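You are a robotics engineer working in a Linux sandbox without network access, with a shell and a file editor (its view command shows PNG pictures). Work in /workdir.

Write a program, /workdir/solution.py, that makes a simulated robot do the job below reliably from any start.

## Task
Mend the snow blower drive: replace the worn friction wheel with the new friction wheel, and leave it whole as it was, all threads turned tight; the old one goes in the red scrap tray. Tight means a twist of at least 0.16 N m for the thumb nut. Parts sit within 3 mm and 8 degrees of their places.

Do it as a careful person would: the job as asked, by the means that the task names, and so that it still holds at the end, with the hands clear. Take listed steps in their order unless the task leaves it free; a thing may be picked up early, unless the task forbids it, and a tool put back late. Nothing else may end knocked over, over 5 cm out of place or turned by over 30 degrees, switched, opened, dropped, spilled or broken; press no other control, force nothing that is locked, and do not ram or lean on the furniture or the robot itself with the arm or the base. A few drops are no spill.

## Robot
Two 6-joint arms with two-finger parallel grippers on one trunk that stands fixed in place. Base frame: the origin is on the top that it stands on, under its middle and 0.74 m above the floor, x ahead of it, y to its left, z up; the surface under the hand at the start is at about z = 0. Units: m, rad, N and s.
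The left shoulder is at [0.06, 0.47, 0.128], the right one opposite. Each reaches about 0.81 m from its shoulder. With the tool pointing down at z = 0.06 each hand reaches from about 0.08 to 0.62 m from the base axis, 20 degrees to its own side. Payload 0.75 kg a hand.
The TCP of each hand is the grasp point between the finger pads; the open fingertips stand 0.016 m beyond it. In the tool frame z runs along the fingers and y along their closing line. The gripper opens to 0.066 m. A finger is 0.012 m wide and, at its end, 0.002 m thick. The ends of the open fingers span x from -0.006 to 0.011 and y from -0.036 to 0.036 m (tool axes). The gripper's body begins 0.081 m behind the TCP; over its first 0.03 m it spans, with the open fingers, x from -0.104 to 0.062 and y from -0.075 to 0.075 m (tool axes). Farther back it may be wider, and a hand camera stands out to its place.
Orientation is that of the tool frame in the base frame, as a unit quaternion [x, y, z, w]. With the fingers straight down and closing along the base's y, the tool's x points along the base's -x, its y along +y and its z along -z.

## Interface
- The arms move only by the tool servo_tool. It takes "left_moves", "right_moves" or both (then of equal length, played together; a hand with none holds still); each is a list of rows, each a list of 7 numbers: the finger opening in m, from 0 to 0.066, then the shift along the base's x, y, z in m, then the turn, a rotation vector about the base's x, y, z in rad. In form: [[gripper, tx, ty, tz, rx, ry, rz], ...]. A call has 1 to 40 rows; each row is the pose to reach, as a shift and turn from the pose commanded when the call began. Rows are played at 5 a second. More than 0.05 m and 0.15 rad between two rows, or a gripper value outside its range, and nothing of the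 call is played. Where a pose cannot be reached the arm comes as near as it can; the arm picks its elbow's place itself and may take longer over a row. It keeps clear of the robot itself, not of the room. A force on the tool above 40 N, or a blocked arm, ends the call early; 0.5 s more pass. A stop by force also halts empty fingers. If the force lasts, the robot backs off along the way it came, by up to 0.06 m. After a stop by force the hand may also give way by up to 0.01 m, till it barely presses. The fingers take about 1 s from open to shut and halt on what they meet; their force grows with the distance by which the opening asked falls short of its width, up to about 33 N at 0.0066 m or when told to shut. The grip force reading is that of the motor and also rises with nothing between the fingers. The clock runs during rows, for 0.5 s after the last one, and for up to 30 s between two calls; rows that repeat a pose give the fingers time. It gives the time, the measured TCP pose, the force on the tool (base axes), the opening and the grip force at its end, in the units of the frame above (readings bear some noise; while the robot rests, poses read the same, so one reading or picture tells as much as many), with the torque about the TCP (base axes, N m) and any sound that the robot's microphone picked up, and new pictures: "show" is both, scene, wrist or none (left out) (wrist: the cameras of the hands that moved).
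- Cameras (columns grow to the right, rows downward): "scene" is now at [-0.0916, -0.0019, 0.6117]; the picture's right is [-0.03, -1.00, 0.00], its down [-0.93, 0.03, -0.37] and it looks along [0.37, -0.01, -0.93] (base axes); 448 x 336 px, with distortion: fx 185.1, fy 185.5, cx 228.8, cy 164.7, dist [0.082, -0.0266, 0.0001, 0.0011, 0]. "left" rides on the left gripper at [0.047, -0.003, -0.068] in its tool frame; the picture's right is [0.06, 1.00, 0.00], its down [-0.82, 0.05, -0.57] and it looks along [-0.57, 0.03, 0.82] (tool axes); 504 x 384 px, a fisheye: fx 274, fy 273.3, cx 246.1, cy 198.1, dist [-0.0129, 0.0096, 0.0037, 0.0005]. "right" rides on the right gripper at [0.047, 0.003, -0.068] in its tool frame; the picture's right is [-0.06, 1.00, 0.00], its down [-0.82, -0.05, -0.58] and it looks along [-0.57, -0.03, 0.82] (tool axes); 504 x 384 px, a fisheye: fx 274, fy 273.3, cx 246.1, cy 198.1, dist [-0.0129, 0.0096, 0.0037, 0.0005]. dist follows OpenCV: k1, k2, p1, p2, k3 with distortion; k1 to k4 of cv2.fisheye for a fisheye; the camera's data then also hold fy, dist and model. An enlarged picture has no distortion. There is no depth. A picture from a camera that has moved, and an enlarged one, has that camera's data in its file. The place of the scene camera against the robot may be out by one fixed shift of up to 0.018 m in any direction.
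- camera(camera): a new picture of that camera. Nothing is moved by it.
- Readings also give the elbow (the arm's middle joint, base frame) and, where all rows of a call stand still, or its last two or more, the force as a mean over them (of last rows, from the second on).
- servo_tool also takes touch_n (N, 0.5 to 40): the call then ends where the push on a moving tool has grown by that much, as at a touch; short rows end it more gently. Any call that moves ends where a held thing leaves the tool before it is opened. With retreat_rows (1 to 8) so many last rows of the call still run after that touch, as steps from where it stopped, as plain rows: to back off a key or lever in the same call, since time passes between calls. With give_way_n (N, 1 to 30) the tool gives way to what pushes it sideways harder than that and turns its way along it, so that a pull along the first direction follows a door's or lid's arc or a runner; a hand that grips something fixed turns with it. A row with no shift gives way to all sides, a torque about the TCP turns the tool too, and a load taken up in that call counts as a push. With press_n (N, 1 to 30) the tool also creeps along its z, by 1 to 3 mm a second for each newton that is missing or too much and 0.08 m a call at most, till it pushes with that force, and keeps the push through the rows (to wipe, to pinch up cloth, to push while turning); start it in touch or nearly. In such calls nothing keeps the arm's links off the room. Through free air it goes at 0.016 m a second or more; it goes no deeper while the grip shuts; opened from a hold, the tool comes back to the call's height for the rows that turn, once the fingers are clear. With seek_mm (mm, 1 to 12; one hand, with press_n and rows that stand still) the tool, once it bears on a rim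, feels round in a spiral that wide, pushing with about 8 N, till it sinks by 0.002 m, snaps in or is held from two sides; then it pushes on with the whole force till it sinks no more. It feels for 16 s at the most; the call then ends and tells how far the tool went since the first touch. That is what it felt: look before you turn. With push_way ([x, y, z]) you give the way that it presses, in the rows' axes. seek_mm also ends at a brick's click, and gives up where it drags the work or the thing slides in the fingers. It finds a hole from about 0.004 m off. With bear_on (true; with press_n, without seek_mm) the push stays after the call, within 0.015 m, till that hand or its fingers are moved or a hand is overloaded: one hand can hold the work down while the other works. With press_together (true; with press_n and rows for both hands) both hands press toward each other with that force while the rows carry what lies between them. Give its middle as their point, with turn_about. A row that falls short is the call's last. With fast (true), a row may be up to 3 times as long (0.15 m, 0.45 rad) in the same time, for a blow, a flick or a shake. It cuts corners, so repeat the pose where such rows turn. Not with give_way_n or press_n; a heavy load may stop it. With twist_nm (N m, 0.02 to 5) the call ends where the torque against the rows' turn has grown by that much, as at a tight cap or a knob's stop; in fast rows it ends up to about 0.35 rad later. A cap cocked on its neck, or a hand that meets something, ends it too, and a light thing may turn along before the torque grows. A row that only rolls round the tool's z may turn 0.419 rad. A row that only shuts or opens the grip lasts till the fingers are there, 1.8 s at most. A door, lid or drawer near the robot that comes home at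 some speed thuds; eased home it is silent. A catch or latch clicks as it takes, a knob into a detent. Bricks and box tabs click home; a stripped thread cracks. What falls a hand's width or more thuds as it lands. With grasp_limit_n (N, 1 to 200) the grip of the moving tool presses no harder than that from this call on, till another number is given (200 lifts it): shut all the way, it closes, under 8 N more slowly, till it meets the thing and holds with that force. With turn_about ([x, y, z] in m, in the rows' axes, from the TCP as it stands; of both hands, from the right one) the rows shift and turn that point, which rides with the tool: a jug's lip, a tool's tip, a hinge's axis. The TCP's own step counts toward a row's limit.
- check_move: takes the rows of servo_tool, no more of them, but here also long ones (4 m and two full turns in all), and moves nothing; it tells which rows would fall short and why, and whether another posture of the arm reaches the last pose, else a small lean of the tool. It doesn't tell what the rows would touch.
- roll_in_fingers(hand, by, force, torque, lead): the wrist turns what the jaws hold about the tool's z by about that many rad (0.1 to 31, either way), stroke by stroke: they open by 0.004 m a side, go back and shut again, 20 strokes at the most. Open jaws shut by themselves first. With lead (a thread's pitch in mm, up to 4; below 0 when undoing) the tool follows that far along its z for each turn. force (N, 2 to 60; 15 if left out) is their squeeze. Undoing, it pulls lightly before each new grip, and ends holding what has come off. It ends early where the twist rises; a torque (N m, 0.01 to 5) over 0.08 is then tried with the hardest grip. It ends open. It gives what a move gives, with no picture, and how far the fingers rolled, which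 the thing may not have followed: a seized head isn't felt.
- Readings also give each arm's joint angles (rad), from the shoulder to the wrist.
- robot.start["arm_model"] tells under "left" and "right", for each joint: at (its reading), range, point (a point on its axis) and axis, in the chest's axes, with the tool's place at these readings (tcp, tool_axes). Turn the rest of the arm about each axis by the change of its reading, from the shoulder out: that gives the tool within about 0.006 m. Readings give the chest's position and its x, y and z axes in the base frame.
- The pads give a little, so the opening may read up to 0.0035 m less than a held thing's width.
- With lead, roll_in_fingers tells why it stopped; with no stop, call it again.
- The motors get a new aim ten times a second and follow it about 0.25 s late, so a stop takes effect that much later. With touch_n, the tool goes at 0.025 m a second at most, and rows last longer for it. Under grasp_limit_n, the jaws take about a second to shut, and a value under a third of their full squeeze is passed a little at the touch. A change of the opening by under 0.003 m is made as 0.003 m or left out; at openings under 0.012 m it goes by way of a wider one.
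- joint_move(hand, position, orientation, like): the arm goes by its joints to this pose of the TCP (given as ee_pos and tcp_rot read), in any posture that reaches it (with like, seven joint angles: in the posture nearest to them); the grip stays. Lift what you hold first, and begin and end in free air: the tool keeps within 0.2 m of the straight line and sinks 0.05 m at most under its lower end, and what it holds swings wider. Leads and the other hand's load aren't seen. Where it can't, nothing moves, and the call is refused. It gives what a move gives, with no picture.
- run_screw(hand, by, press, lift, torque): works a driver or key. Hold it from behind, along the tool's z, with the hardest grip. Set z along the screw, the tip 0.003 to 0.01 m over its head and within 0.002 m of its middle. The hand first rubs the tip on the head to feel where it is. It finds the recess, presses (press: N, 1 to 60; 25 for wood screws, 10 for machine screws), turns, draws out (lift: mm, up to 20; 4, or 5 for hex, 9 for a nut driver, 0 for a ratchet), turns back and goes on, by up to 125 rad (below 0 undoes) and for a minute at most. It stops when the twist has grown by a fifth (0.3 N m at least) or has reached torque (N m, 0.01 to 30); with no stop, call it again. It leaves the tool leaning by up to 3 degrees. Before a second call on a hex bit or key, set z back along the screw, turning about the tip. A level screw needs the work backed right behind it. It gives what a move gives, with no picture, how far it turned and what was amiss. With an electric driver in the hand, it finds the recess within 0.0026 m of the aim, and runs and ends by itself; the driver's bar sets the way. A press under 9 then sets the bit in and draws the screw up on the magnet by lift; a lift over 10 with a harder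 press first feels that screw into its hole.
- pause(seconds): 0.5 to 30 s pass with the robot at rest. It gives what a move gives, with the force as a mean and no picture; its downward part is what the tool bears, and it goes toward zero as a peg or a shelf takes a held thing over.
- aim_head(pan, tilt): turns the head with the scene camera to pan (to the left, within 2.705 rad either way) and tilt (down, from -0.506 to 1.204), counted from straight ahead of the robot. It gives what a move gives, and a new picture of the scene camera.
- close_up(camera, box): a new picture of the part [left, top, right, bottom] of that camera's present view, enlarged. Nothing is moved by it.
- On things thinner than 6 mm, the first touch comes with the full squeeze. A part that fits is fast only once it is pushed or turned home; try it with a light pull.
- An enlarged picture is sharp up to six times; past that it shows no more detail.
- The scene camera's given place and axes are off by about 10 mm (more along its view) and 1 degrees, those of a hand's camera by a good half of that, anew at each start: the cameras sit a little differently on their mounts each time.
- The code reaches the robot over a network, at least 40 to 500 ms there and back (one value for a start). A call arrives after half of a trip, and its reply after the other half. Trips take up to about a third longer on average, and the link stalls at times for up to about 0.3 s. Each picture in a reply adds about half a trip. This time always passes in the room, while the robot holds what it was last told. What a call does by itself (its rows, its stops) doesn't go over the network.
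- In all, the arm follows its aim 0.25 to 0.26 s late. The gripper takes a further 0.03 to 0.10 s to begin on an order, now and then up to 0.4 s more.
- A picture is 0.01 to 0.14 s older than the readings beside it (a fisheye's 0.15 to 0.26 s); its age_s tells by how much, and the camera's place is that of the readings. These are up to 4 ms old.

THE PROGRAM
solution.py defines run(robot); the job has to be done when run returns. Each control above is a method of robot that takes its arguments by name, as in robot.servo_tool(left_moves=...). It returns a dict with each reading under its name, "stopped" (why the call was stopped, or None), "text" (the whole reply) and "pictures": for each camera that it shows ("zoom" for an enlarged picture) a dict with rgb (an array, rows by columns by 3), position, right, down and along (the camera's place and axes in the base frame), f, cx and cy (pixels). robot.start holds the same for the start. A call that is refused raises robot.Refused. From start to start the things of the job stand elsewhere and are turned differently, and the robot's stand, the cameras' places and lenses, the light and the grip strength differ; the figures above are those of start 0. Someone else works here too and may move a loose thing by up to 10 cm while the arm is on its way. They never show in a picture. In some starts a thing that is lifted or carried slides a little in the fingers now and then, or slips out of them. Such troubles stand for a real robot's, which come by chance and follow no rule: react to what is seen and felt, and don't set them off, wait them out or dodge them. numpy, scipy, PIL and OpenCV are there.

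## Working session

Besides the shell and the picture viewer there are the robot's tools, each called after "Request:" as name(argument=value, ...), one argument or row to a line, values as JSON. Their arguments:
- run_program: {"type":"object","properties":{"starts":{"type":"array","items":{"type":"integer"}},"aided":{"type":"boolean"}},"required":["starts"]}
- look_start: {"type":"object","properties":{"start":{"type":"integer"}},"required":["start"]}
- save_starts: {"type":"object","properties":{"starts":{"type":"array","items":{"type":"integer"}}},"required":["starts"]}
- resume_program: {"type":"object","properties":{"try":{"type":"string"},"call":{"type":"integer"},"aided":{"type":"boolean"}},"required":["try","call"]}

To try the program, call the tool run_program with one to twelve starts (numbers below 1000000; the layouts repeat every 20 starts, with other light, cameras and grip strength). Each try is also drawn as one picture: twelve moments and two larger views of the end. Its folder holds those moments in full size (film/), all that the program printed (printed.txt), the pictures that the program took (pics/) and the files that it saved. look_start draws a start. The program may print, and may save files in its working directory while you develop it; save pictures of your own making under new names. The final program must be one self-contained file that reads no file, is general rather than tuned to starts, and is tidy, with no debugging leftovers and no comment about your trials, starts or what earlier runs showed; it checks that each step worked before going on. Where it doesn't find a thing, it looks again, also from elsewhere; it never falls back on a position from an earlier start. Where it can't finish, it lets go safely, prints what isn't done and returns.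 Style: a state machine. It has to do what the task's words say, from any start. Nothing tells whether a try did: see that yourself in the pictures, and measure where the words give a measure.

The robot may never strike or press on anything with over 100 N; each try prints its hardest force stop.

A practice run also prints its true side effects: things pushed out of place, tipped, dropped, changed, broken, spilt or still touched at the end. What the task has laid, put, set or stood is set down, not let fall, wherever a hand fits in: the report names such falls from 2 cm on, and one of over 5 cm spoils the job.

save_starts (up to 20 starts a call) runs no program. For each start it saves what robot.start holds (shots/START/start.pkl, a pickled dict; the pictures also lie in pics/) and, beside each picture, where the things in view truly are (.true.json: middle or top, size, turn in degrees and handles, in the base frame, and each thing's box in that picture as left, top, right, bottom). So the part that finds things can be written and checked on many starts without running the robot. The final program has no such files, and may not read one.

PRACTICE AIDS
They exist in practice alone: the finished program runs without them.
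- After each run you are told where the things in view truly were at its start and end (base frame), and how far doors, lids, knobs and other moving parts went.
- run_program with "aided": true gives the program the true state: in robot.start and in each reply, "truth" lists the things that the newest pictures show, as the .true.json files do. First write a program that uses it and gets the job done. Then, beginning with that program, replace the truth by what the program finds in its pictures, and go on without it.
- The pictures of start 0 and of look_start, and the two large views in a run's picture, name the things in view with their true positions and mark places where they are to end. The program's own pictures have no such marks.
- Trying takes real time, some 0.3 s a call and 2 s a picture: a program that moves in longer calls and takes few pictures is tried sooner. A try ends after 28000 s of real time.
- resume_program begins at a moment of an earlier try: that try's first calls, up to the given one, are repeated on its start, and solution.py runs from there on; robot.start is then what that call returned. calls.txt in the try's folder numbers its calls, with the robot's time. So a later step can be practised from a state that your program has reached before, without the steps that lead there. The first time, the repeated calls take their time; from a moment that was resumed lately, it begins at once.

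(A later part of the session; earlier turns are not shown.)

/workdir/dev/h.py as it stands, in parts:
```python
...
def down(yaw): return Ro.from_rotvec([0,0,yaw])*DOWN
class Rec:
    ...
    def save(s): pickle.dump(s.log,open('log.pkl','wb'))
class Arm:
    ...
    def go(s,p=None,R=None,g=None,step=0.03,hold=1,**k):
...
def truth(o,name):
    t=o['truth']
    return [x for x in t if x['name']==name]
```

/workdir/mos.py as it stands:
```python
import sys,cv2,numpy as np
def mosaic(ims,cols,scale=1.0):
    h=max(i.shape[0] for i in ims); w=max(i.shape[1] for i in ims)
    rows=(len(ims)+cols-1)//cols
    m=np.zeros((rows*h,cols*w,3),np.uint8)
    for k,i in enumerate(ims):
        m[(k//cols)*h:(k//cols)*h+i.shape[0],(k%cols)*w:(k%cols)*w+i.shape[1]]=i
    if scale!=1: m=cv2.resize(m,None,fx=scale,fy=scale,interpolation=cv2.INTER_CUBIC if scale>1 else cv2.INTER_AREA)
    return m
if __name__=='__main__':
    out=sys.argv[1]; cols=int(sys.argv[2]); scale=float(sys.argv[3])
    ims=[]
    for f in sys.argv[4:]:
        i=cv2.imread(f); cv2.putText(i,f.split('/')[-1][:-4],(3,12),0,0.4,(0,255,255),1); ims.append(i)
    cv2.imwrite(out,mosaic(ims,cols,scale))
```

View /workdir/pics/m.png

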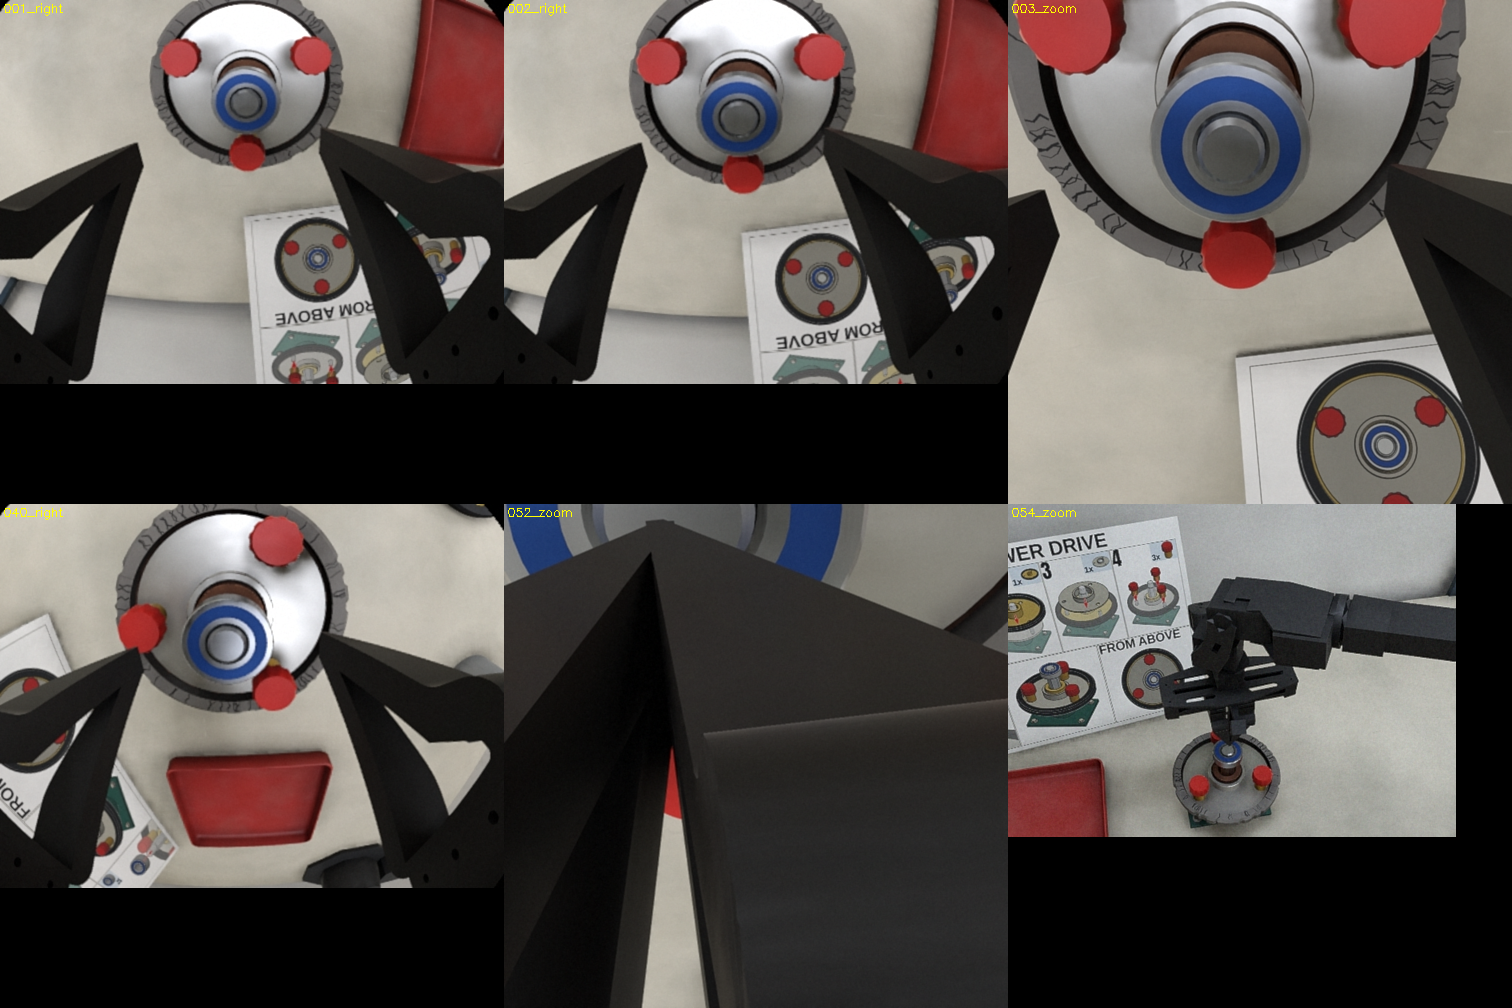

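```bash
cd /workdir; cat > dev/v.py <<'E'
import numpy as np, cv2, pickle
from scipy.spatial.transform import Rotation as Ro
from scipy.optimize import least_squares
np.set_printoptions(precision=4,suppress=True,linewidth=170)
def pose(R=None,p=(0,0,0)):
    T=np.eye(4)
    if R is not None: T[:3,:3]=R
    T[:3,3]=p; return T
def inv(T): return pose(T[:3,:3].T,-T[:3,:3].T@T[:3,3])
def rv(w): return Ro.from_rotvec(w).as_matrix()
def lg(R): return Ro.from_matrix(R[:3,:3]).as_rotvec()
def app(T,P): return np.asarray(P)@T[:3,:3].T+T[:3,3]
def ex(x): return pose(rv(x[3:6]),x[:3])
class View:
    def __init__(s,pic):
        s.rgb=pic['rgb']; R=np.array([pic['right'],pic['down'],pic['along']],float).T
        u,_,v=np.linalg.svd(R); s.T=pose(u@v,pic['position'])
        s.f=np.array([pic['f'],pic.get('fy',pic['f'])]); s.c=np.array([pic['cx'],pic['cy']])
        s.model=pic.get('model'); s.k=np.array(pic.get('dist',[0]*5),float)
        s.K=np.array([[s.f[0],0,s.c[0]],[0,s.f[1],s.c[1]],[0,0,1]])
    def pix(s,P):
        P=np.asarray(P,float); xy=P[...,:2]; z=P[...,2:]; k=s.k
        if s.model=='fisheye':
            r=np.linalg.norm(xy,axis=-1,keepdims=True)+1e-12; t=np.arctan2(r,z); t2=t*t
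            q=xy/r*t*(1+t2*(k[0]+t2*(k[1]+t2*(k[2]+t2*k[3]))))
        else:
            q=xy/np.maximum(z,1e-4)
            if s.model:
                x,y=q[...,0],q[...,1]; r2=x*x+y*y; g=1+r2*(k[0]+r2*(k[1]+r2*k[4]))
                q=np.stack([x*g+2*k[2]*x*y+k[3]*(r2+2*x*x),y*g+k[2]*(r2+2*y*y)+2*k[3]*x*y],-1)
        return q*s.f+s.c
    def rays(s,uv):
        uv=np.asarray(uv,float).reshape(-1,1,2)
        q=(cv2.fisheye.undistortPoints(uv,s.K,s.k[:4]) if s.model=='fisheye' else cv2.undistortPoints(uv,s.K,s.k)).reshape(-1,2)
        d=np.c_[q,np.ones(len(q))]; return d/np.linalg.norm(d,axis=1,keepdims=True)
def tcp(o,side): return pose(Ro.from_quat(o[side+'_tcp_rot']).as_matrix(),o[side+'_ee_pos'])
def load(run):
    import glob
    return pickle.load(open(glob.glob(f'/workdir/runs/{run:03d}_*/log.pkl')[0],'rb'))
E
cat > dev/a1.py <<'E'
from v import *
L=load(4)
c=np.array([0.29,-0.1,0])
P=np.array([[.05*np.cos(a),.05*np.sin(a),.087] for a in np.radians([0,120,240])]+[[0,0,.117]])+c
for i,(n,k,o) in enumerate(L):
    if n!='servo_tool' or 'right' not in o.get('pictures',{}): continue
    v=View(o['pictures']['right']); im=v.rgb.astype(float)
    red=(im[...,0]>1.9*im[...,1])&(im[...,0]>70); blue=(im[...,2]>1.6*im[...,0])&(im[...,2]>70)
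    uv=v.pix(app(inv(v.T),P)); m=[]
    for j in range(4):
        N,l,st,ce=cv2.connectedComponentsWithStats((red if j<3 else blue).astype(np.uint8))
        q=[t for t in range(1,N) if st[t,4]>150]; t=min(q,key=lambda t:np.linalg.norm(ce[t]-uv[j]))
        m.append(st[t,:2]+(st[t,2:4]-1)/2)
    m=np.array(m)
    G=tcp(o,'right')
    f=lambda x:(v.pix(app(inv(G@ex(x)@inv(G)@v.T),P))-m).ravel()
    r=least_squares(f,np.zeros(6)); x=r.x
    print(i,'yaw %.2f'%Ro.from_matrix(G[:3,:3]@np.diag([-1,1,-1])).as_rotvec()[2],'tool mm',(x[:3]*1e3).round(1),np.degrees(x[3:]).round(1),'base',(G[:3,:3]@x[:3]*1e3).round(1),np.degrees(G[:3,:3]@x[3:]).round(1),'res %.2f'%np.abs(r.fun).max(), (inv(G)@v.T)[:3,3])
E
cd dev; python3 a1.py
```

```text
1 yaw 0.00 tool mm [-4.   5.7 -8.2] [-0.4 -2.5 -2.3] base [4.  5.7 8.2] [ 0.5 -2.5  2.3] res 0.54 [ 0.0479  0.0028 -0.0686]
2 yaw 0.00 tool mm [-6.2  6.3 -8.3] [-0.4 -1.3 -2.5] base [6.1 6.3 8.4] [ 0.4 -1.3  2.5] res 0.78 [ 0.0473  0.0029 -0.0689]
30 yaw 0.49 tool mm [-4.6  5.6 -8.7] [ 0.1 -2.1 -2.6] base [1.5 7.2 8.6] [ 0.9 -1.9  2.7] res 0.03 [ 0.0475  0.0033 -0.0689]
31 yaw 1.00 tool mm [ -2.4   3.7 -12.7] [-1.1 -1.7 -3.2] base [-1.6  4.2 12.7] [2.1 0.  3.2] res 1.10 [ 0.0473  0.0032 -0.0689]
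32 yaw 1.56 tool mm [-2.1  5.  -8.2] [ 1.1 -1.3 -2.2] base [-4.8  2.3  8.3] [ 1.4 -1.1  2.2] res 0.29 [ 0.0469  0.0033 -0.0685]
33 yaw 2.20 tool mm [-3.6  4.1 -6.9] [-0.6  1.5 -2.4] base [-5.2  0.7  7.1] [-1.5 -0.4  2.4] res 0.96 [ 0.0466  0.0035 -0.0685]
34 yaw 1.58 tool mm [-2.9  5.1 -8.2] [ 1.  -0.7 -2.3] base [-4.9  2.9  8.3] [ 0.8 -1.   2.3] res 0.19 [ 0.0471  0.0032 -0.069 ]
35 yaw 0.50 tool mm [-4.9  5.7 -8.4] [ 0.1 -2.1 -2.6] base [1.7 7.5 8.4] [ 0.9 -1.8  2.6] res 0.48 [ 0.0474  0.0032 -0.0686]
36 yaw 0.00 tool mm [-6.9  6.8 -7.4] [-0.1 -0.7 -2.6] base [6.9 6.9 7.3] [ 0.1 -0.7  2.7] res 1.10 [ 0.0475  0.003  -0.0686]
37 yaw -0.70 tool mm [ -3.2   7.8 -12.4] [-1.4 -1.6 -3.5] base [ 7.5  4.3 12.3] [ 0.  -2.   3.6] res 2.35 [ 0.0473  0.0025 -0.0687]
38 yaw -1.57 tool mm [-3.5  7.6 -8.7] [-2.8 -0.7 -2.2] base [ 7.6 -3.1  8.8] [-0.7 -2.7  2.3] res 0.55 [ 0.0469  0.0024 -0.0687]
39 yaw -0.00 tool mm [31.8 30.8 25.3] [ 34.8 -77.3  29.5] base [-31.8  30.5 -25.6] [-35.  -77.5 -28.5] res 15.27 [ 0.0476  0.0032 -0.0685]
```

```bash
cd /workdir/dev; cat > a2.py <<'E'
from v import *
import sys; sys.path.insert(0,'..')
from mos import mosaic
ims=[]
for s in range(20):
    o=pickle.load(open(f'../shots/{s}/start.pkl','rb'))
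    for side in ('left','right'):
        p=o['pictures'][side]; v=View(p); X=inv(tcp(o,side))@v.T
        if s<8: print(s,side,(X[:3,3]*1e3).round(1),np.degrees(lg(X)).round(1),v.f,v.c,v.k, o[side+'_width'])
        if side=='right' and s<12: ims.append(v.rgb[90:300,60:420,::-1])
cv2.imwrite('../pics/m.png',mosaic(ims,4))
E
python3 a2.py
```

```text
0 left [ 46.7  -3.4 -69.1] [-28.1 -26.4  83.6] [274.  273.3] [246.1 198.1] [-0.0129  0.0096  0.0037  0.0005] 0.0661
0 right [ 47.2   3.  -68.5] [-26.9 -28.5  90.3] [274.  273.3] [246.1 198.1] [-0.0129  0.0096  0.0037  0.0005] 0.0661
1 left [ 46.7  -2.5 -69.3] [-28.1 -26.3  83.6] [274.  273.3] [246.1 198.1] [-0.0129  0.0096  0.0037  0.0005] 0.0661
1 right [ 46.7   2.5 -68.7] [-26.9 -28.4  90.2] [274.  273.3] [246.1 198.1] [-0.0129  0.0096  0.0037  0.0005] 0.0661
2 left [ 47.   -2.3 -69.2] [-28.  -26.5  83.7] [274.  273.3] [246.1 198.1] [-0.0129  0.0096  0.0037  0.0005] 0.066
2 right [ 46.9   2.6 -68.7] [-26.9 -28.6  90.2] [274.  273.3] [246.1 198.1] [-0.0129  0.0096  0.0037  0.0005] 0.066
3 left [ 46.7  -3.2 -69.2] [-28.  -26.4  83.6] [274.  273.3] [246.1 198.1] [-0.0129  0.0096  0.0037  0.0005] 0.0661
3 right [ 47.4   2.7 -68.6] [-26.9 -28.6  90.2] [274.  273.3] [246.1 198.1] [-0.0129  0.0096  0.0037  0.0005] 0.0661
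4 left [ 47.3  -2.7 -69.1] [-28.  -26.4  83.6] [274.  273.3] [246.1 198.1] [-0.0129  0.0096  0.0037  0.0005] 0.0659
4 right [ 46.7   3.2 -68.6] [-26.9 -28.4  90.2] [274.  273.3] [246.1 198.1] [-0.0129  0.0096  0.0037  0.0005] 0.0659
5 left [ 47.   -2.4 -69. ] [-28.  -26.4  83.6] [274.  273.3] [246.1 198.1] [-0.0129  0.0096  0.0037  0.0005] 0.0659
5 right [ 46.7   2.4 -68.7] [-26.8 -28.5  90.2] [274.  273.3] [246.1 198.1] [-0.0129  0.0096  0.0037  0.0005] 0.0659
6 left [ 46.8  -2.8 -68.7] [-28.  -26.5  83.6] [274.  273.3] [246.1 198.1] [-0.0129  0.0096  0.0037  0.0005] 0.066
6 right [ 47.    2.7 -68.7] [-26.8 -28.5  90.3] [274.  273.3] [246.1 198.1] [-0.0129  0.0096  0.0037  0.0005] 0.066
7 left [ 47.3  -3.  -69. ] [-28.1 -26.5  83.6] [274.  273.3] [246.1 198.1] [-0.0129  0.0096  0.0037  0.0005] 0.0661
7 right [ 47.1   3.2 -68.5] [-26.9 -28.5  90.2] [274.  273.3] [246.1 198.1] [-0.0129  0.0096  0.0037  0.0005] 0.0661
```

View /workdir/pics/m.png

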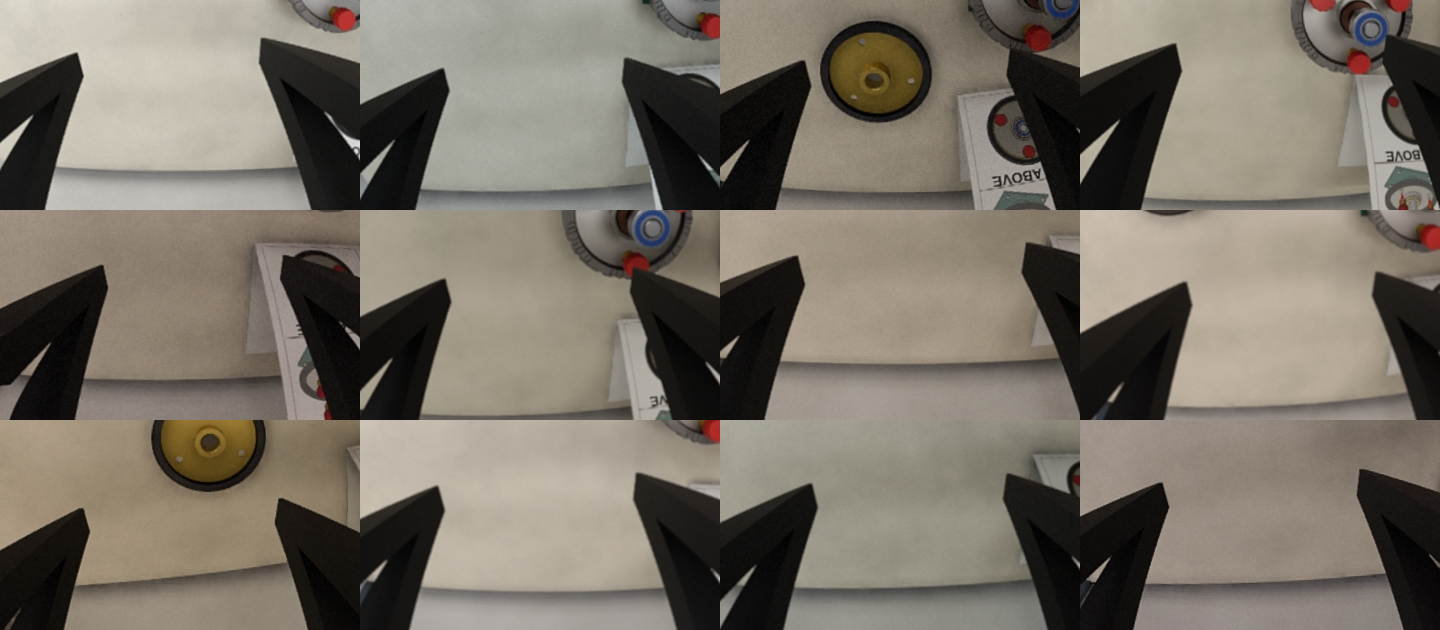

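```bash
cd /workdir; cat > solution.py <<'E'
import sys; sys.path.insert(0,'/workdir/dev')
from h import *
from v import View, app, inv
def zoom(r,side,P,half):
    v=View(r.camera(camera=side)['pictures'][side]); u=v.pix(app(inv(v.T),P))
    x=float(np.clip(u[0],half,504-half)); y=float(np.clip(u[1],half,384-half))
    return r.close_up(camera=side,box=[x-half,y-half,x+half,y+half])
def run(robot):
    r=Rec(robot)
    c=np.array(truth(robot.start,'ball bearing')[0]['centre'])*[1,1,0]
    w=np.array(truth(robot.start,'new friction wheel')[0]['centre'])*[1,1,0]
    a=Arm(r,'right'); b=Arm(r,'left')
    a.go([0.36,-0.47,0.2],down(-1.57))
    b.go([0.2,0.47,0.25],down(0)); b.go([0.2,0.5,0.1],down(1.57+0.9))
    a.go([0.36,-0.47,0.1],down(-0.6))
    for g in (0.066,0.05,0.04,0.027,0.012):
        for h in (a,b):
            h.go(g=g,hold=4,show='wrist')
            if g in(0.066,0.027): r.close_up(camera=h.side,box=[110,60,370,320])
    a.go([0.3,-0.4,0.2],down(0),g=0.066)
    for yaw,z,tilt,off in ((0,0.16,0,0.03),(1.57,0.17,0,0.03),(0.8,0.14,0.4,0),(0.8,0.15,-0.5,0),(-0.8,0.15,-0.5,0),(2.3,0.15,-0.4,0)):
        R=down(yaw)*Ro.from_rotvec([0,tilt,0])
        p=c+[0,0,z]-off*np.array([np.cos(yaw),np.sin(yaw),0])
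        a.go(p,R,hold=3)
        zoom(r,'right',c+[0,0,0.09],90)
    a.go(c+[0,0,0.2],down(0.8))
    a.go(w+[0,0,0.2],down(0.8))
    for yaw,z,tilt,off in ((0.8,0.09,0,0.03),(0.,0.07,-0.5,0),(1.8,0.07,-0.5,0)):
        R=down(yaw)*Ro.from_rotvec([0,tilt,0])
        p=w+[0,0,z]-off*np.array([np.cos(yaw),np.sin(yaw),0])
        a.go(p,R,hold=3)
        zoom(r,'right',w+[0,0,0.01],110)
    r.save()
E
```

```text
(no output)
```

Request:
run_program(
  starts=[12,14,2],
  aided=true,
)

```text
start 12: the program ran to its end; ended at 76 s after 48 calls; force stops 0; side effects: none; picture: runs/005_start12/film.png
truly, at the start (base frame, m): new friction wheel middle [0.222, -0.208, 0.012], turned 115.0 degrees; clamp plate middle [0.34, -0.05, 0.061], turned -90.0 degrees; thumb nut middle [0.39, -0.05, 0.073], turned -90.0 degrees; thumb nut middle [0.315, -0.007, 0.073], turned -90.0 degrees; thumb nut middle [0.315, -0.093, 0.073], turned -90.0 degrees; ball bearing middle [0.34, -0.05, 0.111], turned -90.0 degrees; worn friction wheel middle [0.34, -0.05, 0.062], turned -90.0 degrees; scrap top [0.33, 0.22, 0.004], turned -90.0 degrees; red scrap tray middle [0.33, 0.22, 0.013], turned -90.0 degrees; leaflet middle [0.585, 0.123, 0.133], turned -97.0 degrees
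truly, at the end (base frame, m): new friction wheel middle [0.222, -0.208, 0.012], turned 115.0 degrees; clamp plate middle [0.34, -0.05, 0.061], turned -90.0 degrees; thumb nut middle [0.39, -0.05, 0.073], turned -90.0 degrees; thumb nut middle [0.315, -0.007, 0.073], turned -90.0 degrees; thumb nut middle [0.315, -0.093, 0.073], turned -90.0 degrees; ball bearing middle [0.34, -0.05, 0.111], turned -90.0 degrees; worn friction wheel middle [0.34, -0.05, 0.062], turned -90.0 degrees; scrap top [0.33, 0.22, 0.004], turned -90.0 degrees; red scrap tray middle [0.33, 0.22, 0.013], turned -90.0 degrees
2 -0.06] F [1.0, -0.2, 0.7] T [-0.02, -0.03, -0.05] w 0.0401 0.1 None wall 1.5
13 t 27.8 cmd [ 0.36 -0.47  0.1 ] err mm [-3.2  0.3  3.2] deg [ 0.23 -0.43  0.19] F [-0.8, 0.2, 0.2] T [0.05, -0.03, -0.03] w 0.027 0.1 None wall 1.3
15 t 29.8 cmd [0.2 0.5 0.1] err mm [-2.9  1.   7.2] deg [ 1.27  0.16 -0.06] F [-0.1, -0.8, 0.6] T [0.03, 0.01, 0.0] w 0.027 0.0 None wall 1.3
17 t 32.0 cmd [ 0.36 -0.47  0.1 ] err mm [-3.   0.2  3. ] deg [ 0.23 -0.43  0.19] F [-0.2, -0.5, 0.4] T [0.05, 0.02, -0.02] w 0.012 0.1 None wall 1.3
18 t 33.9 cmd [0.2 0.5 0.1] err mm [-3.   0.9  7.1] deg [ 1.27  0.16 -0.06] F [0.4, -0.8, -0.6] T [0.03, 0.02, 0.01] w 0.012 0.0 None wall 1.3
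19 t 35.8 cmd [ 0.3 -0.4  0.2] err mm [-2.1 -3.  -1.3] deg [ 0.23  0.8  -0.69] F [0.2, -1.1, -1.0] T [-0.03, -0.01, -0.02] w 0.0655 0.1 None wall 0.6
20 t 39.4 cmd [ 0.31 -0.05  0.16] err mm [-0.2 -3.4 -2.9] deg [-0.46  0.11 -0.11] F [-2.1, -3.2, -0.5] T [0.05, 0.03, 0.03] w 0.0655 0.1 None wall 1.2
23 t 43.7 cmd [ 0.34 -0.08  0.17] err mm [ -3.6761   0.1    -11.4   ] deg [-1.38  2.19  0.13] F [0.2, 0.2, -0.6] T [0.01, 0.0, 0.01] w 0.0655 0.0 None wall 1.2
26 t 46.2 cmd [ 0.34 -0.05  0.14] err mm [-0.5 -4.1 -2.5] deg [ 2.58 -0.13  4.78] F [2.1, 2.8, 0.5] T [-0.02, -0.03, 0.01] w 0.0655 0.1 None wall 0.7
29 t 49.4 cmd [ 0.34 -0.05  0.15] err mm [ 1.  -6.7 -5.6] deg [-1.11 -2.86  3.91] F [2.2, 3.0, 0.4] T [-0.06, 0.05, -0.01] w 0.0655 0.1 None wall 0.8
32 t 53.7 cmd [ 0.34 -0.05  0.15] err mm [-4.9 -4.5  0.8] deg [-5.37  0.29  4.96] F [-1.8, -3.2, -0.5] T [-0.04, 0.01, 0.0] w 0.0655 0.1 None wall 1.1
35 t 60.5 cmd [ 0.34 -0.05  0.15] err mm [-5.3 -5.9  0.5] deg [2.4  1.73 4.27] F [-2.6, -1.3, -1.0] T [-0.04, -0.02, -0.03] w 0.0655 0.0 None wall 1.9
38 t 64.2 cmd [ 0.34 -0.05  0.2 ] err mm [ 0.  -7.9  0.5] deg [ 1.2  -1.36  4.58] F [-2.4, -4.3, -0.9] T [0.05, 0.0, 0.01] w 0.0655 0.1 None wall 1.0
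39 t 66.4 cmd [ 0.222 -0.208  0.2  ] err mm [ 0.9 -3.7  4. ] deg [ 1.29 -1.57  4.47] F [2.7, 1.8, 0.5] T [-0.02, 0.06, 0.07] w 0.0655 0.0 None wall 0.7
40 t 68.4 cmd [ 0.2011 -0.2295  0.09  ] err mm [-0.1988 -6.0793  9.    ] deg [ 1.98 -2.03  4.47] F [1.1, -0.3, 1.0] T [0.01, 0.02, 0.05] w 0.0655 0.0 None wall 0.8
43 t 71.0 cmd [ 0.222 -0.208  0.07 ] err mm [-2.9 -8.5  8.3] deg [-3.49 -1.09  7.16] F [-0.2, -0.4, 1.2] T [0.04, 0.05, 0.05] w 0.0655 0.1 None wall 0.8
46 t 75.5 cmd [ 0.222 -0.208  0.07 ] err mm [-8.  -8.4  5.5] deg [ 1.28 -1.58  7.79] F [-2.4, -1.0, 0.0] T [-0.01, -0.02, 0.0] w 0.0655 0.1 None wall 1.3

start 14: the program ran to its end; ended at 88 s after 48 calls; force stops 0; side effects: none; picture: runs/005_start14/film.png
truly, at the start (base frame, m): new friction wheel middle [0.279, -0.272, 0.012], turned -32.0 degrees; clamp plate middle [0.29, -0.05, 0.061], turned -90.0 degrees; thumb nut middle [0.34, -0.05, 0.073], turned -90.0 degrees; thumb nut middle [0.265, -0.007, 0.073], turned -90.0 degrees; thumb nut middle [0.265, -0.093, 0.073], turned -90.0 degrees; ball bearing middle [0.29, -0.05, 0.111], turned -90.0 degrees; worn friction wheel middle [0.29, -0.05, 0.062], turned -90.0 degrees; scrap top [0.28, 0.22, 0.004], turned -90.0 degrees; leaflet middle [0.524, 0.121, 0.133], turned -93.0 degrees; red scrap tray middle [0.28, 0.22, 0.013], turned -90.0 degrees
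truly, at the end (base frame, m): new friction wheel middle [0.279, -0.272, 0.012], turned -32.0 degrees; clamp plate middle [0.29, -0.05, 0.061], turned -90.0 degrees; thumb nut middle [0.34, -0.05, 0.073], turned -90.0 degrees; thumb nut middle [0.265, -0.007, 0.073], turned -90.0 degrees; thumb nut middle [0.265, -0.093, 0.073], turned -90.0 degrees; ball bearing middle [0.29, -0.05, 0.111], turned -90.0 degrees; worn friction wheel middle [0.29, -0.05, 0.062], turned -90.0 degrees; scrap top [0.28, 0.22, 0.004], turned -90.0 degrees; red scrap tray middle [0.28, 0.22, 0.013], turned -90.0 degrees
eg [ 1.27  0.16 -0.06] F [0.3, 0.1, 0.9] T [0.0, 0.03, -0.01] w 0.04 0.0 None wall 1.5
13 t 30.6 cmd [ 0.36 -0.47  0.1 ] err mm [-2.8 -0.6  2.4] deg [ 0.04 -0.25 -0.06] F [0.1, 0.1, 1.0] T [0.03, 0.02, 0.0] w 0.027 0.1 None wall 1.3
15 t 33.2 cmd [0.2 0.5 0.1] err mm [-3.2  1.2  8.1] deg [ 1.16  0.2  -0.17] F [-0.4, -0.5, 0.3] T [0.02, 0.04, 0.02] w 0.027 0.0 None wall 1.4
17 t 35.7 cmd [ 0.36 -0.47  0.1 ] err mm [-3.   0.3  2.3] deg [ 0.29 -0.21  0.08] F [0.7, 0.6, 0.4] T [0.03, 0.05, 0.02] w 0.012 0.0 None wall 1.3
18 t 37.8 cmd [0.2 0.5 0.1] err mm [-3.4  1.9  8. ] deg [ 1.31  0.27 -0.06] F [0.1, -0.2, 0.2] T [-0.04, 0.03, -0.06] w 0.012 0.1 None wall 1.3
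19 t 39.9 cmd [ 0.3 -0.4  0.2] err mm [-3.5 -1.4 -3.1] deg [ 0.23  1.26 -0.46] F [0.3, -0.4, -2.2] T [0.01, -0.03, -0.04] w 0.0657 0.0 None wall 0.6
20 t 43.7 cmd [ 0.26 -0.05  0.16] err mm [-1.9 -4.9 -2.6] deg [-0.57  0.    0.23] F [-1.3, -5.0, -1.3] T [0.01, 0.01, 0.04] w 0.0657 0.0 None wall 1.4
23 t 48.7 cmd [ 0.29 -0.08  0.17] err mm [-1.7761  0.8    -8.1   ] deg [-0.89  1.7   0.05] F [1.8, 3.7, 1.3] T [0.02, 0.0, -0.03] w 0.0657 0.0 None wall 1.2
26 t 52.6 cmd [ 0.29 -0.05  0.14] err mm [-3.7 -1.4 -2.3] deg [0.03 0.81 0.36] F [-3.6, -6.4, -2.0] T [0.05, -0.03, 0.03] w 0.0657 0.1 None wall 0.9
29 t 56.4 cmd [ 0.29 -0.05  0.15] err mm [ 0.6 -1.7 -8.5] deg [-0.81  0.77  0.22] F [1.7, 2.1, 0.3] T [-0.04, 0.0, 0.02] w 0.0657 0.1 None wall 0.9
32 t 61.4 cmd [ 0.29 -0.05  0.15] err mm [-4.3 -1.7 -2.9] deg [-1.24 -0.29  1.03] F [-1.0, -4.7, -1.1] T [0.0, -0.05, 0.06] w 0.0657 0.1 None wall 1.2
35 t 68.8 cmd [ 0.29 -0.05  0.15] err mm [-4.6 -3.2 -3.6] deg [-1.52  1.64  0.36] F [-1.8, -3.0, -0.7] T [0.02, -0.04, -0.02] w 0.0657 0.0 None wall 1.9
38 t 73.2 cmd [ 0.29 -0.05  0.2 ] err mm [ 0.1 -3.  -2.8] deg [-0.04  0.98  0.06] F [-1.3, -4.5, -2.4] T [0.03, 0.0, 0.06] w 0.0657 0.1 None wall 1.2
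39 t 75.8 cmd [ 0.279 -0.272  0.2  ] err mm [-0.4  0.9 -0.2] deg [ 0.32  1.01 -0.3 ] F [1.2, 1.4, 1.3] T [-0.03, 0.05, 0.01] w 0.0657 0.2 None wall 0.8
40 t 78.0 cmd [ 0.2581 -0.2935  0.09  ] err mm [-1.7988 -0.3793  5.5   ] deg [ 0.99  0.3  -0.04] F [0.2, 0.9, 1.5] T [-0.02, 0.06, -0.04] w 0.0657 0.1 None wall 0.9
43 t 81.8 cmd [ 0.279 -0.272  0.07 ] err mm [ 0.1 -2.   5.2] deg [ 0.69 -0.68  0.53] F [0.5, 0.2, 0.3] T [-0.03, 0.02, 0.0] w 0.0657 0.1 None wall 1.0
46 t 87.0 cmd [ 0.279 -0.272  0.07 ] err mm [-6.  -2.5  1.1] deg [-0.14  1.74  0.39] F [-3.1, -1.1, -0.8] T [-0.01, -0.03, -0.04] w 0.0657 0.2 None wall 1.2

start 2: the program ran to its end; ended at 78 s after 48 calls; force stops 0; side effects: none; picture: runs/005_start2/film.png
truly, at the start (base frame, m): new friction wheel middle [0.423, -0.23, 0.012], turned -14.0 degrees; clamp plate middle [0.29, -0.05, 0.061], turned -90.0 degrees; thumb nut middle [0.34, -0.05, 0.073], turned -90.0 degrees; thumb nut middle [0.265, -0.007, 0.073], turned -90.0 degrees; thumb nut middle [0.265, -0.093, 0.073], turned -90.0 degrees; ball bearing middle [0.29, -0.05, 0.111], turned -90.0 degrees; worn friction wheel middle [0.29, -0.05, 0.062], turned -90.0 degrees; scrap top [0.28, 0.22, 0.004], turned -90.0 degrees; leaflet middle [0.522, 0.105, 0.133], turned -82.0 degrees; red scrap tray middle [0.28, 0.22, 0.013], turned -90.0 degrees
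truly, at the end (base frame, m): new friction wheel middle [0.364, -0.295, 0.012], turned -13.0 degrees; clamp plate middle [0.29, -0.05, 0.061], turned -90.0 degrees; thumb nut middle [0.34, -0.05, 0.073], turned -90.0 degrees; thumb nut middle [0.265, -0.007, 0.073], turned -90.0 degrees; thumb nut middle [0.265, -0.093, 0.073], turned -90.0 degrees; ball bearing middle [0.29, -0.05, 0.111], turned -90.0 degrees; worn friction wheel middle [0.29, -0.05, 0.062], turned -90.0 degrees; scrap top [0.28, 0.22, 0.004], turned -90.0 degrees; red scrap tray middle [0.28, 0.22, 0.013], turned -90.0 degrees; leaflet middle [0.522, 0.105, 0.133], turned -82.0 degrees
-0.06] F [0.4, 0.6, 0.3] T [-0.02, 0.02, 0.01] w 0.0401 0.0 None wall 1.4
13 t 28.1 cmd [ 0.36 -0.47  0.1 ] err mm [-2.7  0.1  3.5] deg [ 0.34 -0.46 -0.17] F [-0.1, 0.8, 0.0] T [0.02, -0.03, -0.03] w 0.0269 0.1 None wall 1.2
15 t 30.1 cmd [0.2 0.5 0.1] err mm [-2.7  0.8  7.5] deg [ 1.23  0.06 -0.06] F [0.2, 0.0, 0.3] T [0.04, -0.01, 0.07] w 0.0269 0.0 None wall 1.3
17 t 32.2 cmd [ 0.36 -0.47  0.1 ] err mm [-3.2 -0.1  2.8] deg [ 0.44 -0.14 -0.17] F [-0.7, 0.2, -0.4] T [0.0, -0.07, -0.03] w 0.0119 0.1 None wall 1.3
18 t 34.0 cmd [0.2 0.5 0.1] err mm [-2.9  1.   7.3] deg [1.23 0.06 0.05] F [-0.4, -1.5, 0.1] T [0.05, 0.01, -0.04] w 0.0119 0.1 None wall 1.2
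19 t 35.9 cmd [ 0.3 -0.4  0.2] err mm [-1.6 -0.9  0. ] deg [ 0.34  1.03 -0.8 ] F [-0.2, 0.2, -1.2] T [-0.01, -0.08, -0.06] w 0.0656 0.0 None wall 0.6
20 t 39.5 cmd [ 0.26 -0.05  0.16] err mm [ 0.6 -1.4 -2. ] deg [-0.34 -0.34  0.  ] F [-1.6, -3.0, -0.8] T [0.04, -0.01, 0.04] w 0.0656 0.1 None wall 1.3
23 t 44.0 cmd [ 0.29 -0.08  0.17] err mm [-1.7761  0.9    -8.5   ] deg [-1.05  1.7  -0.28] F [1.5, 3.5, -1.4] T [0.06, -0.04, -0.04] w 0.0656 0.1 None wall 1.2
26 t 47.2 cmd [ 0.29 -0.05  0.14] err mm [-2.3 -0.4 -1.5] deg [-0.08  0.38  0.18] F [-2.3, -5.1, -1.2] T [0.06, -0.03, 0.0] w 0.0656 0.0 None wall 0.9
29 t 50.3 cmd [ 0.29 -0.05  0.15] err mm [ 1.5 -3.4 -7.5] deg [-0.68  0.95  0.38] F [2.1, 2.3, -0.5] T [-0.03, -0.01, 0.05] w 0.0656 0.1 None wall 0.9
32 t 54.7 cmd [ 0.29 -0.05  0.15] err mm [-3.  -0.6 -1. ] deg [-1.45 -0.29  1.36] F [-1.1, -3.4, -0.6] T [0.01, -0.01, 0.05] w 0.0656 0.1 None wall 1.1
35 t 61.4 cmd [ 0.29 -0.05  0.15] err mm [-2.7 -2.7 -3.1] deg [-1.25  1.64  0.43] F [-2.2, -1.4, -0.7] T [-0.02, 0.0, -0.06] w 0.0656 0.0 None wall 1.9
38 t 65.2 cmd [ 0.29 -0.05  0.2 ] err mm [ 1.6 -4.1 -2.1] deg [-0.06  0.72 -0.3 ] F [-1.8, -2.3, -0.9] T [0.02, 0.04, 0.04] w 0.0656 0.1 None wall 1.1
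39 t 67.6 cmd [ 0.423 -0.23   0.2  ] err mm [ 0.   1.9 -6.4] deg [-0.11  1.45 -0.4 ] F [2.0, 1.4, -0.4] T [0.01, -0.02, -0.06] w 0.0656 0.1 None wall 0.8
40 t 69.6 cmd [ 0.4021 -0.2515  0.09  ] err mm [-1.9988  0.4207 -1.4   ] deg [ 0.23  1.22 -0.15] F [2.5, 1.6, 0.0] T [-0.03, 0.03, 0.0] w 0.0656 0.1 None wall 0.9
43 t 72.8 cmd [ 0.423 -0.23   0.07 ] err mm [-0.7 -2.5  1.9] deg [ 0.25 -0.17  0.42] F [0.3, 0.3, 1.5] T [-0.04, 0.08, 0.0] w 0.0656 0.0 None wall 1.5
46 t 77.4 cmd [ 0.423 -0.23   0.07 ] err mm [-5.  -0.6 -1.5] deg [0.07 2.14 0.57] F [-3.5, -0.5, -0.1] T [0.06, 0.01, -0.07] w 0.0656 0.1 None wall 1.2
```

```bash
cd /workdir/dev; sed -i 's#def load(run):#def load(run,start="*"):#; s#{run:03d}_\*/log.pkl#{run:03d}_start{start}/log.pkl#' v.py; cat > show.py <<'E'
# show.py run start cols scale idx...
from v import *
import sys; sys.path.insert(0,'/workdir')
from mos import mosaic
L=load(int(sys.argv[1]),sys.argv[2]); ims=[]
for a in sys.argv[5:]:
    for c,p in L[int(a)][2].get('pictures',{}).items():
        im=p['rgb'][...,::-1].copy(); cv2.putText(im,a+' '+c,(3,12),0,0.45,(0,255,255),1); ims.append(im)
cv2.imwrite('/workdir/pics/m.png',mosaic(ims,int(sys.argv[3]),float(sys.argv[4])))
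E
python3 -c "
from v import *
L=load(5,12)
print(L[26][2]['text'][:400]); print([k for k in L[26][2]])
"; python3 show.py 5 14 3 1 6 22 28 31 37 45
```

```text
time: 46.2
left_ee_pos: [0.1968, 0.5011, 0.1066]
left_tcp_rot: [0.944, -0.329, -0.005, -0.009]
left_wrist_force: [-0.6, -0.6, 0.4]
left_torque: [0.0, 0.02, 0.04]
left_width: 0.012
left_grasp_force: 0.0
left_joint angles: [-0.192, -0.695, 0.0, 2.571, -0.021, 1.264, 2.283]
left_elbow: [-0.083, 0.4419, 0.397]
right_ee_pos: [0.3395, -0.0541, 0.1375]
right_tcp_rot: [-0.423, 0.888, -0.065, -0.17]
right_
['stopped', 'text', 'time', 'left_ee_pos', 'left_tcp_rot', 'left_wrist_force', 'left_torque', 'left_width', 'left_grasp_force', 'left_joint angles', 'left_elbow', 'right_ee_pos', 'right_tcp_rot', 'right_wrist_force', 'right_torque', 'right_width', 'right_grasp_force', 'right_joint angles', 'right_elbow', 'right hand out of reach, approached as far as the arm can', "right joints allow a turn about the tool's z of", 'chest position', 'chest axes', 'head pan, tilt', 'truth', 'pictures', 'wall']
```

View /workdir/pics/m.png

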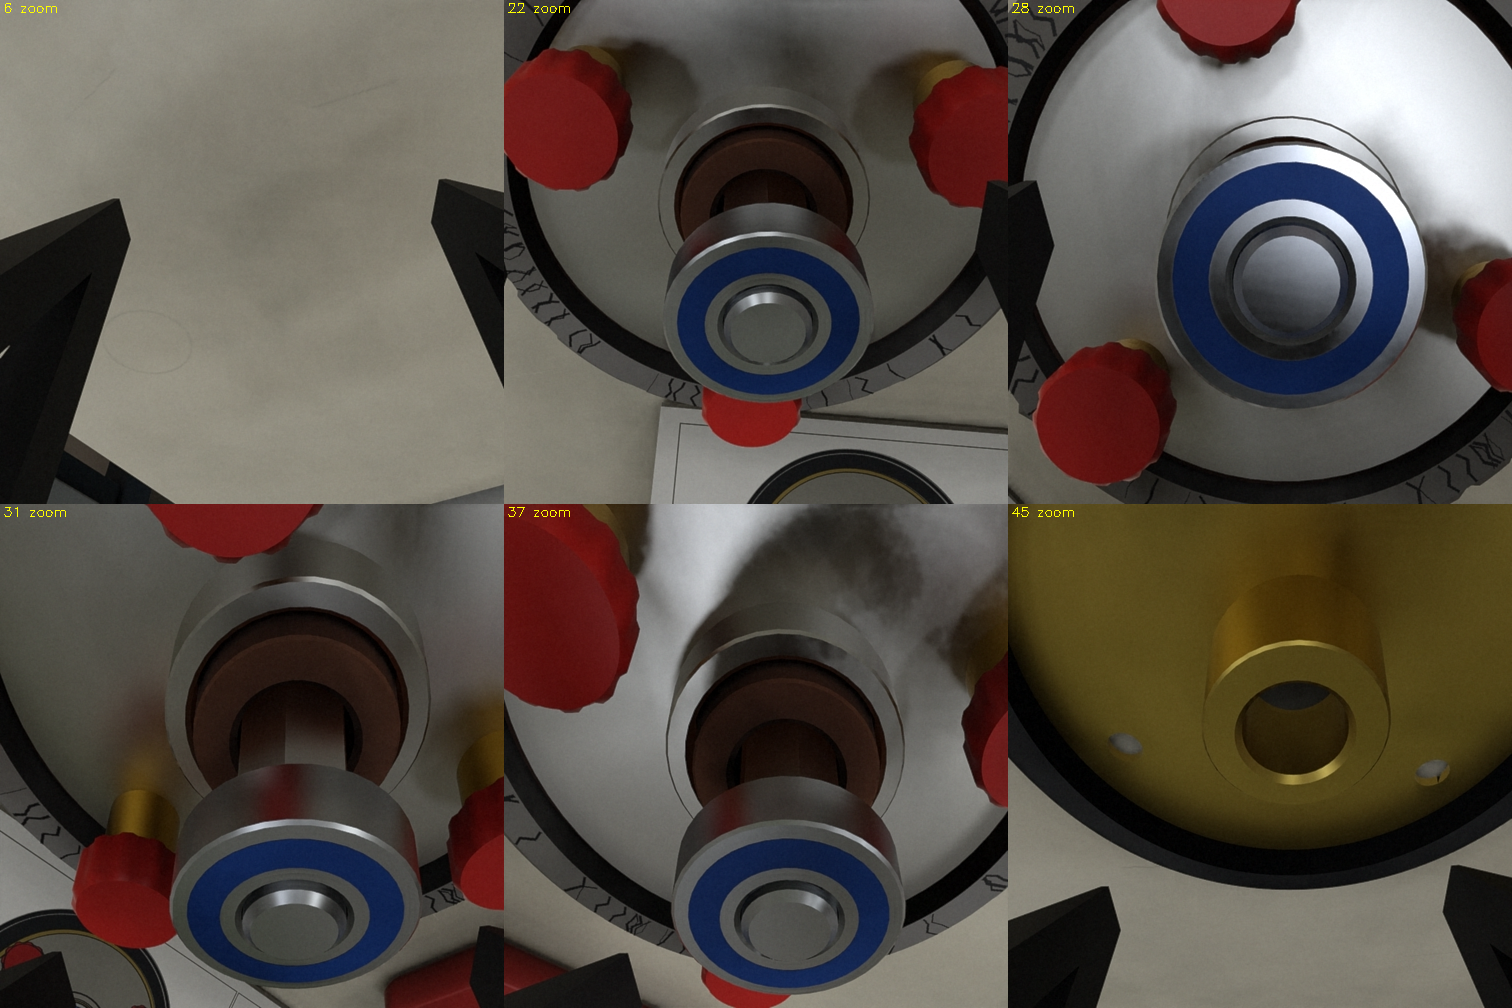

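```bash
cd /workdir/dev; python3 - <<'E'
from v import *
import sys; sys.path.insert(0,'/workdir')
from mos import mosaic
L=load(5,14)
print([(i,n,list(o.get('pictures',{}))) for i,(n,k,o) in enumerate(L[:19])])
ims=[]
for i,c in ((5,'right'),(13,'right'),(7,'left'),(15,'left')):
    im=L[i][2]['pictures'][c]['rgb'][...,::-1]
    im=(255*(im/255.)**0.5).astype(np.uint8)
    im=cv2.resize(im,None,fx=1.5,fy=1.5,interpolation=cv2.INTER_CUBIC)
    for x in range(0,504,50): cv2.putText(im,str(x),(int(x*1.5),10),0,0.35,(0,0,255),1); cv2.line(im,(int(x*1.5),0),(int(x*1.5),18),(0,0,255))
    for y in range(0,384,50): cv2.putText(im,str(y),(0,int(y*1.5)),0,0.35,(0,0,255),1); cv2.line(im,(0,int(y*1.5)),(18,int(y*1.5)),(0,0,255))
    ims.append(im)
cv2.imwrite('/workdir/pics/m.png',mosaic(ims,2))
E
```

```text
[(0, 'start', ['scene', 'right', 'left']), (1, 'servo_tool', []), (2, 'servo_tool', []), (3, 'servo_tool', []), (4, 'servo_tool', []), (5, 'servo_tool', ['right']), (6, 'close_up', ['zoom']), (7, 'servo_tool', ['left']), (8, 'close_up', ['zoom']), (9, 'servo_tool', ['right']), (10, 'servo_tool', ['left']), (11, 'servo_tool', ['right']), (12, 'servo_tool', ['left']), (13, 'servo_tool', ['right']), (14, 'close_up', ['zoom']), (15, 'servo_tool', ['left']), (16, 'close_up', ['zoom']), (17, 'servo_tool', ['right']), (18, 'servo_tool', ['left'])]
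```

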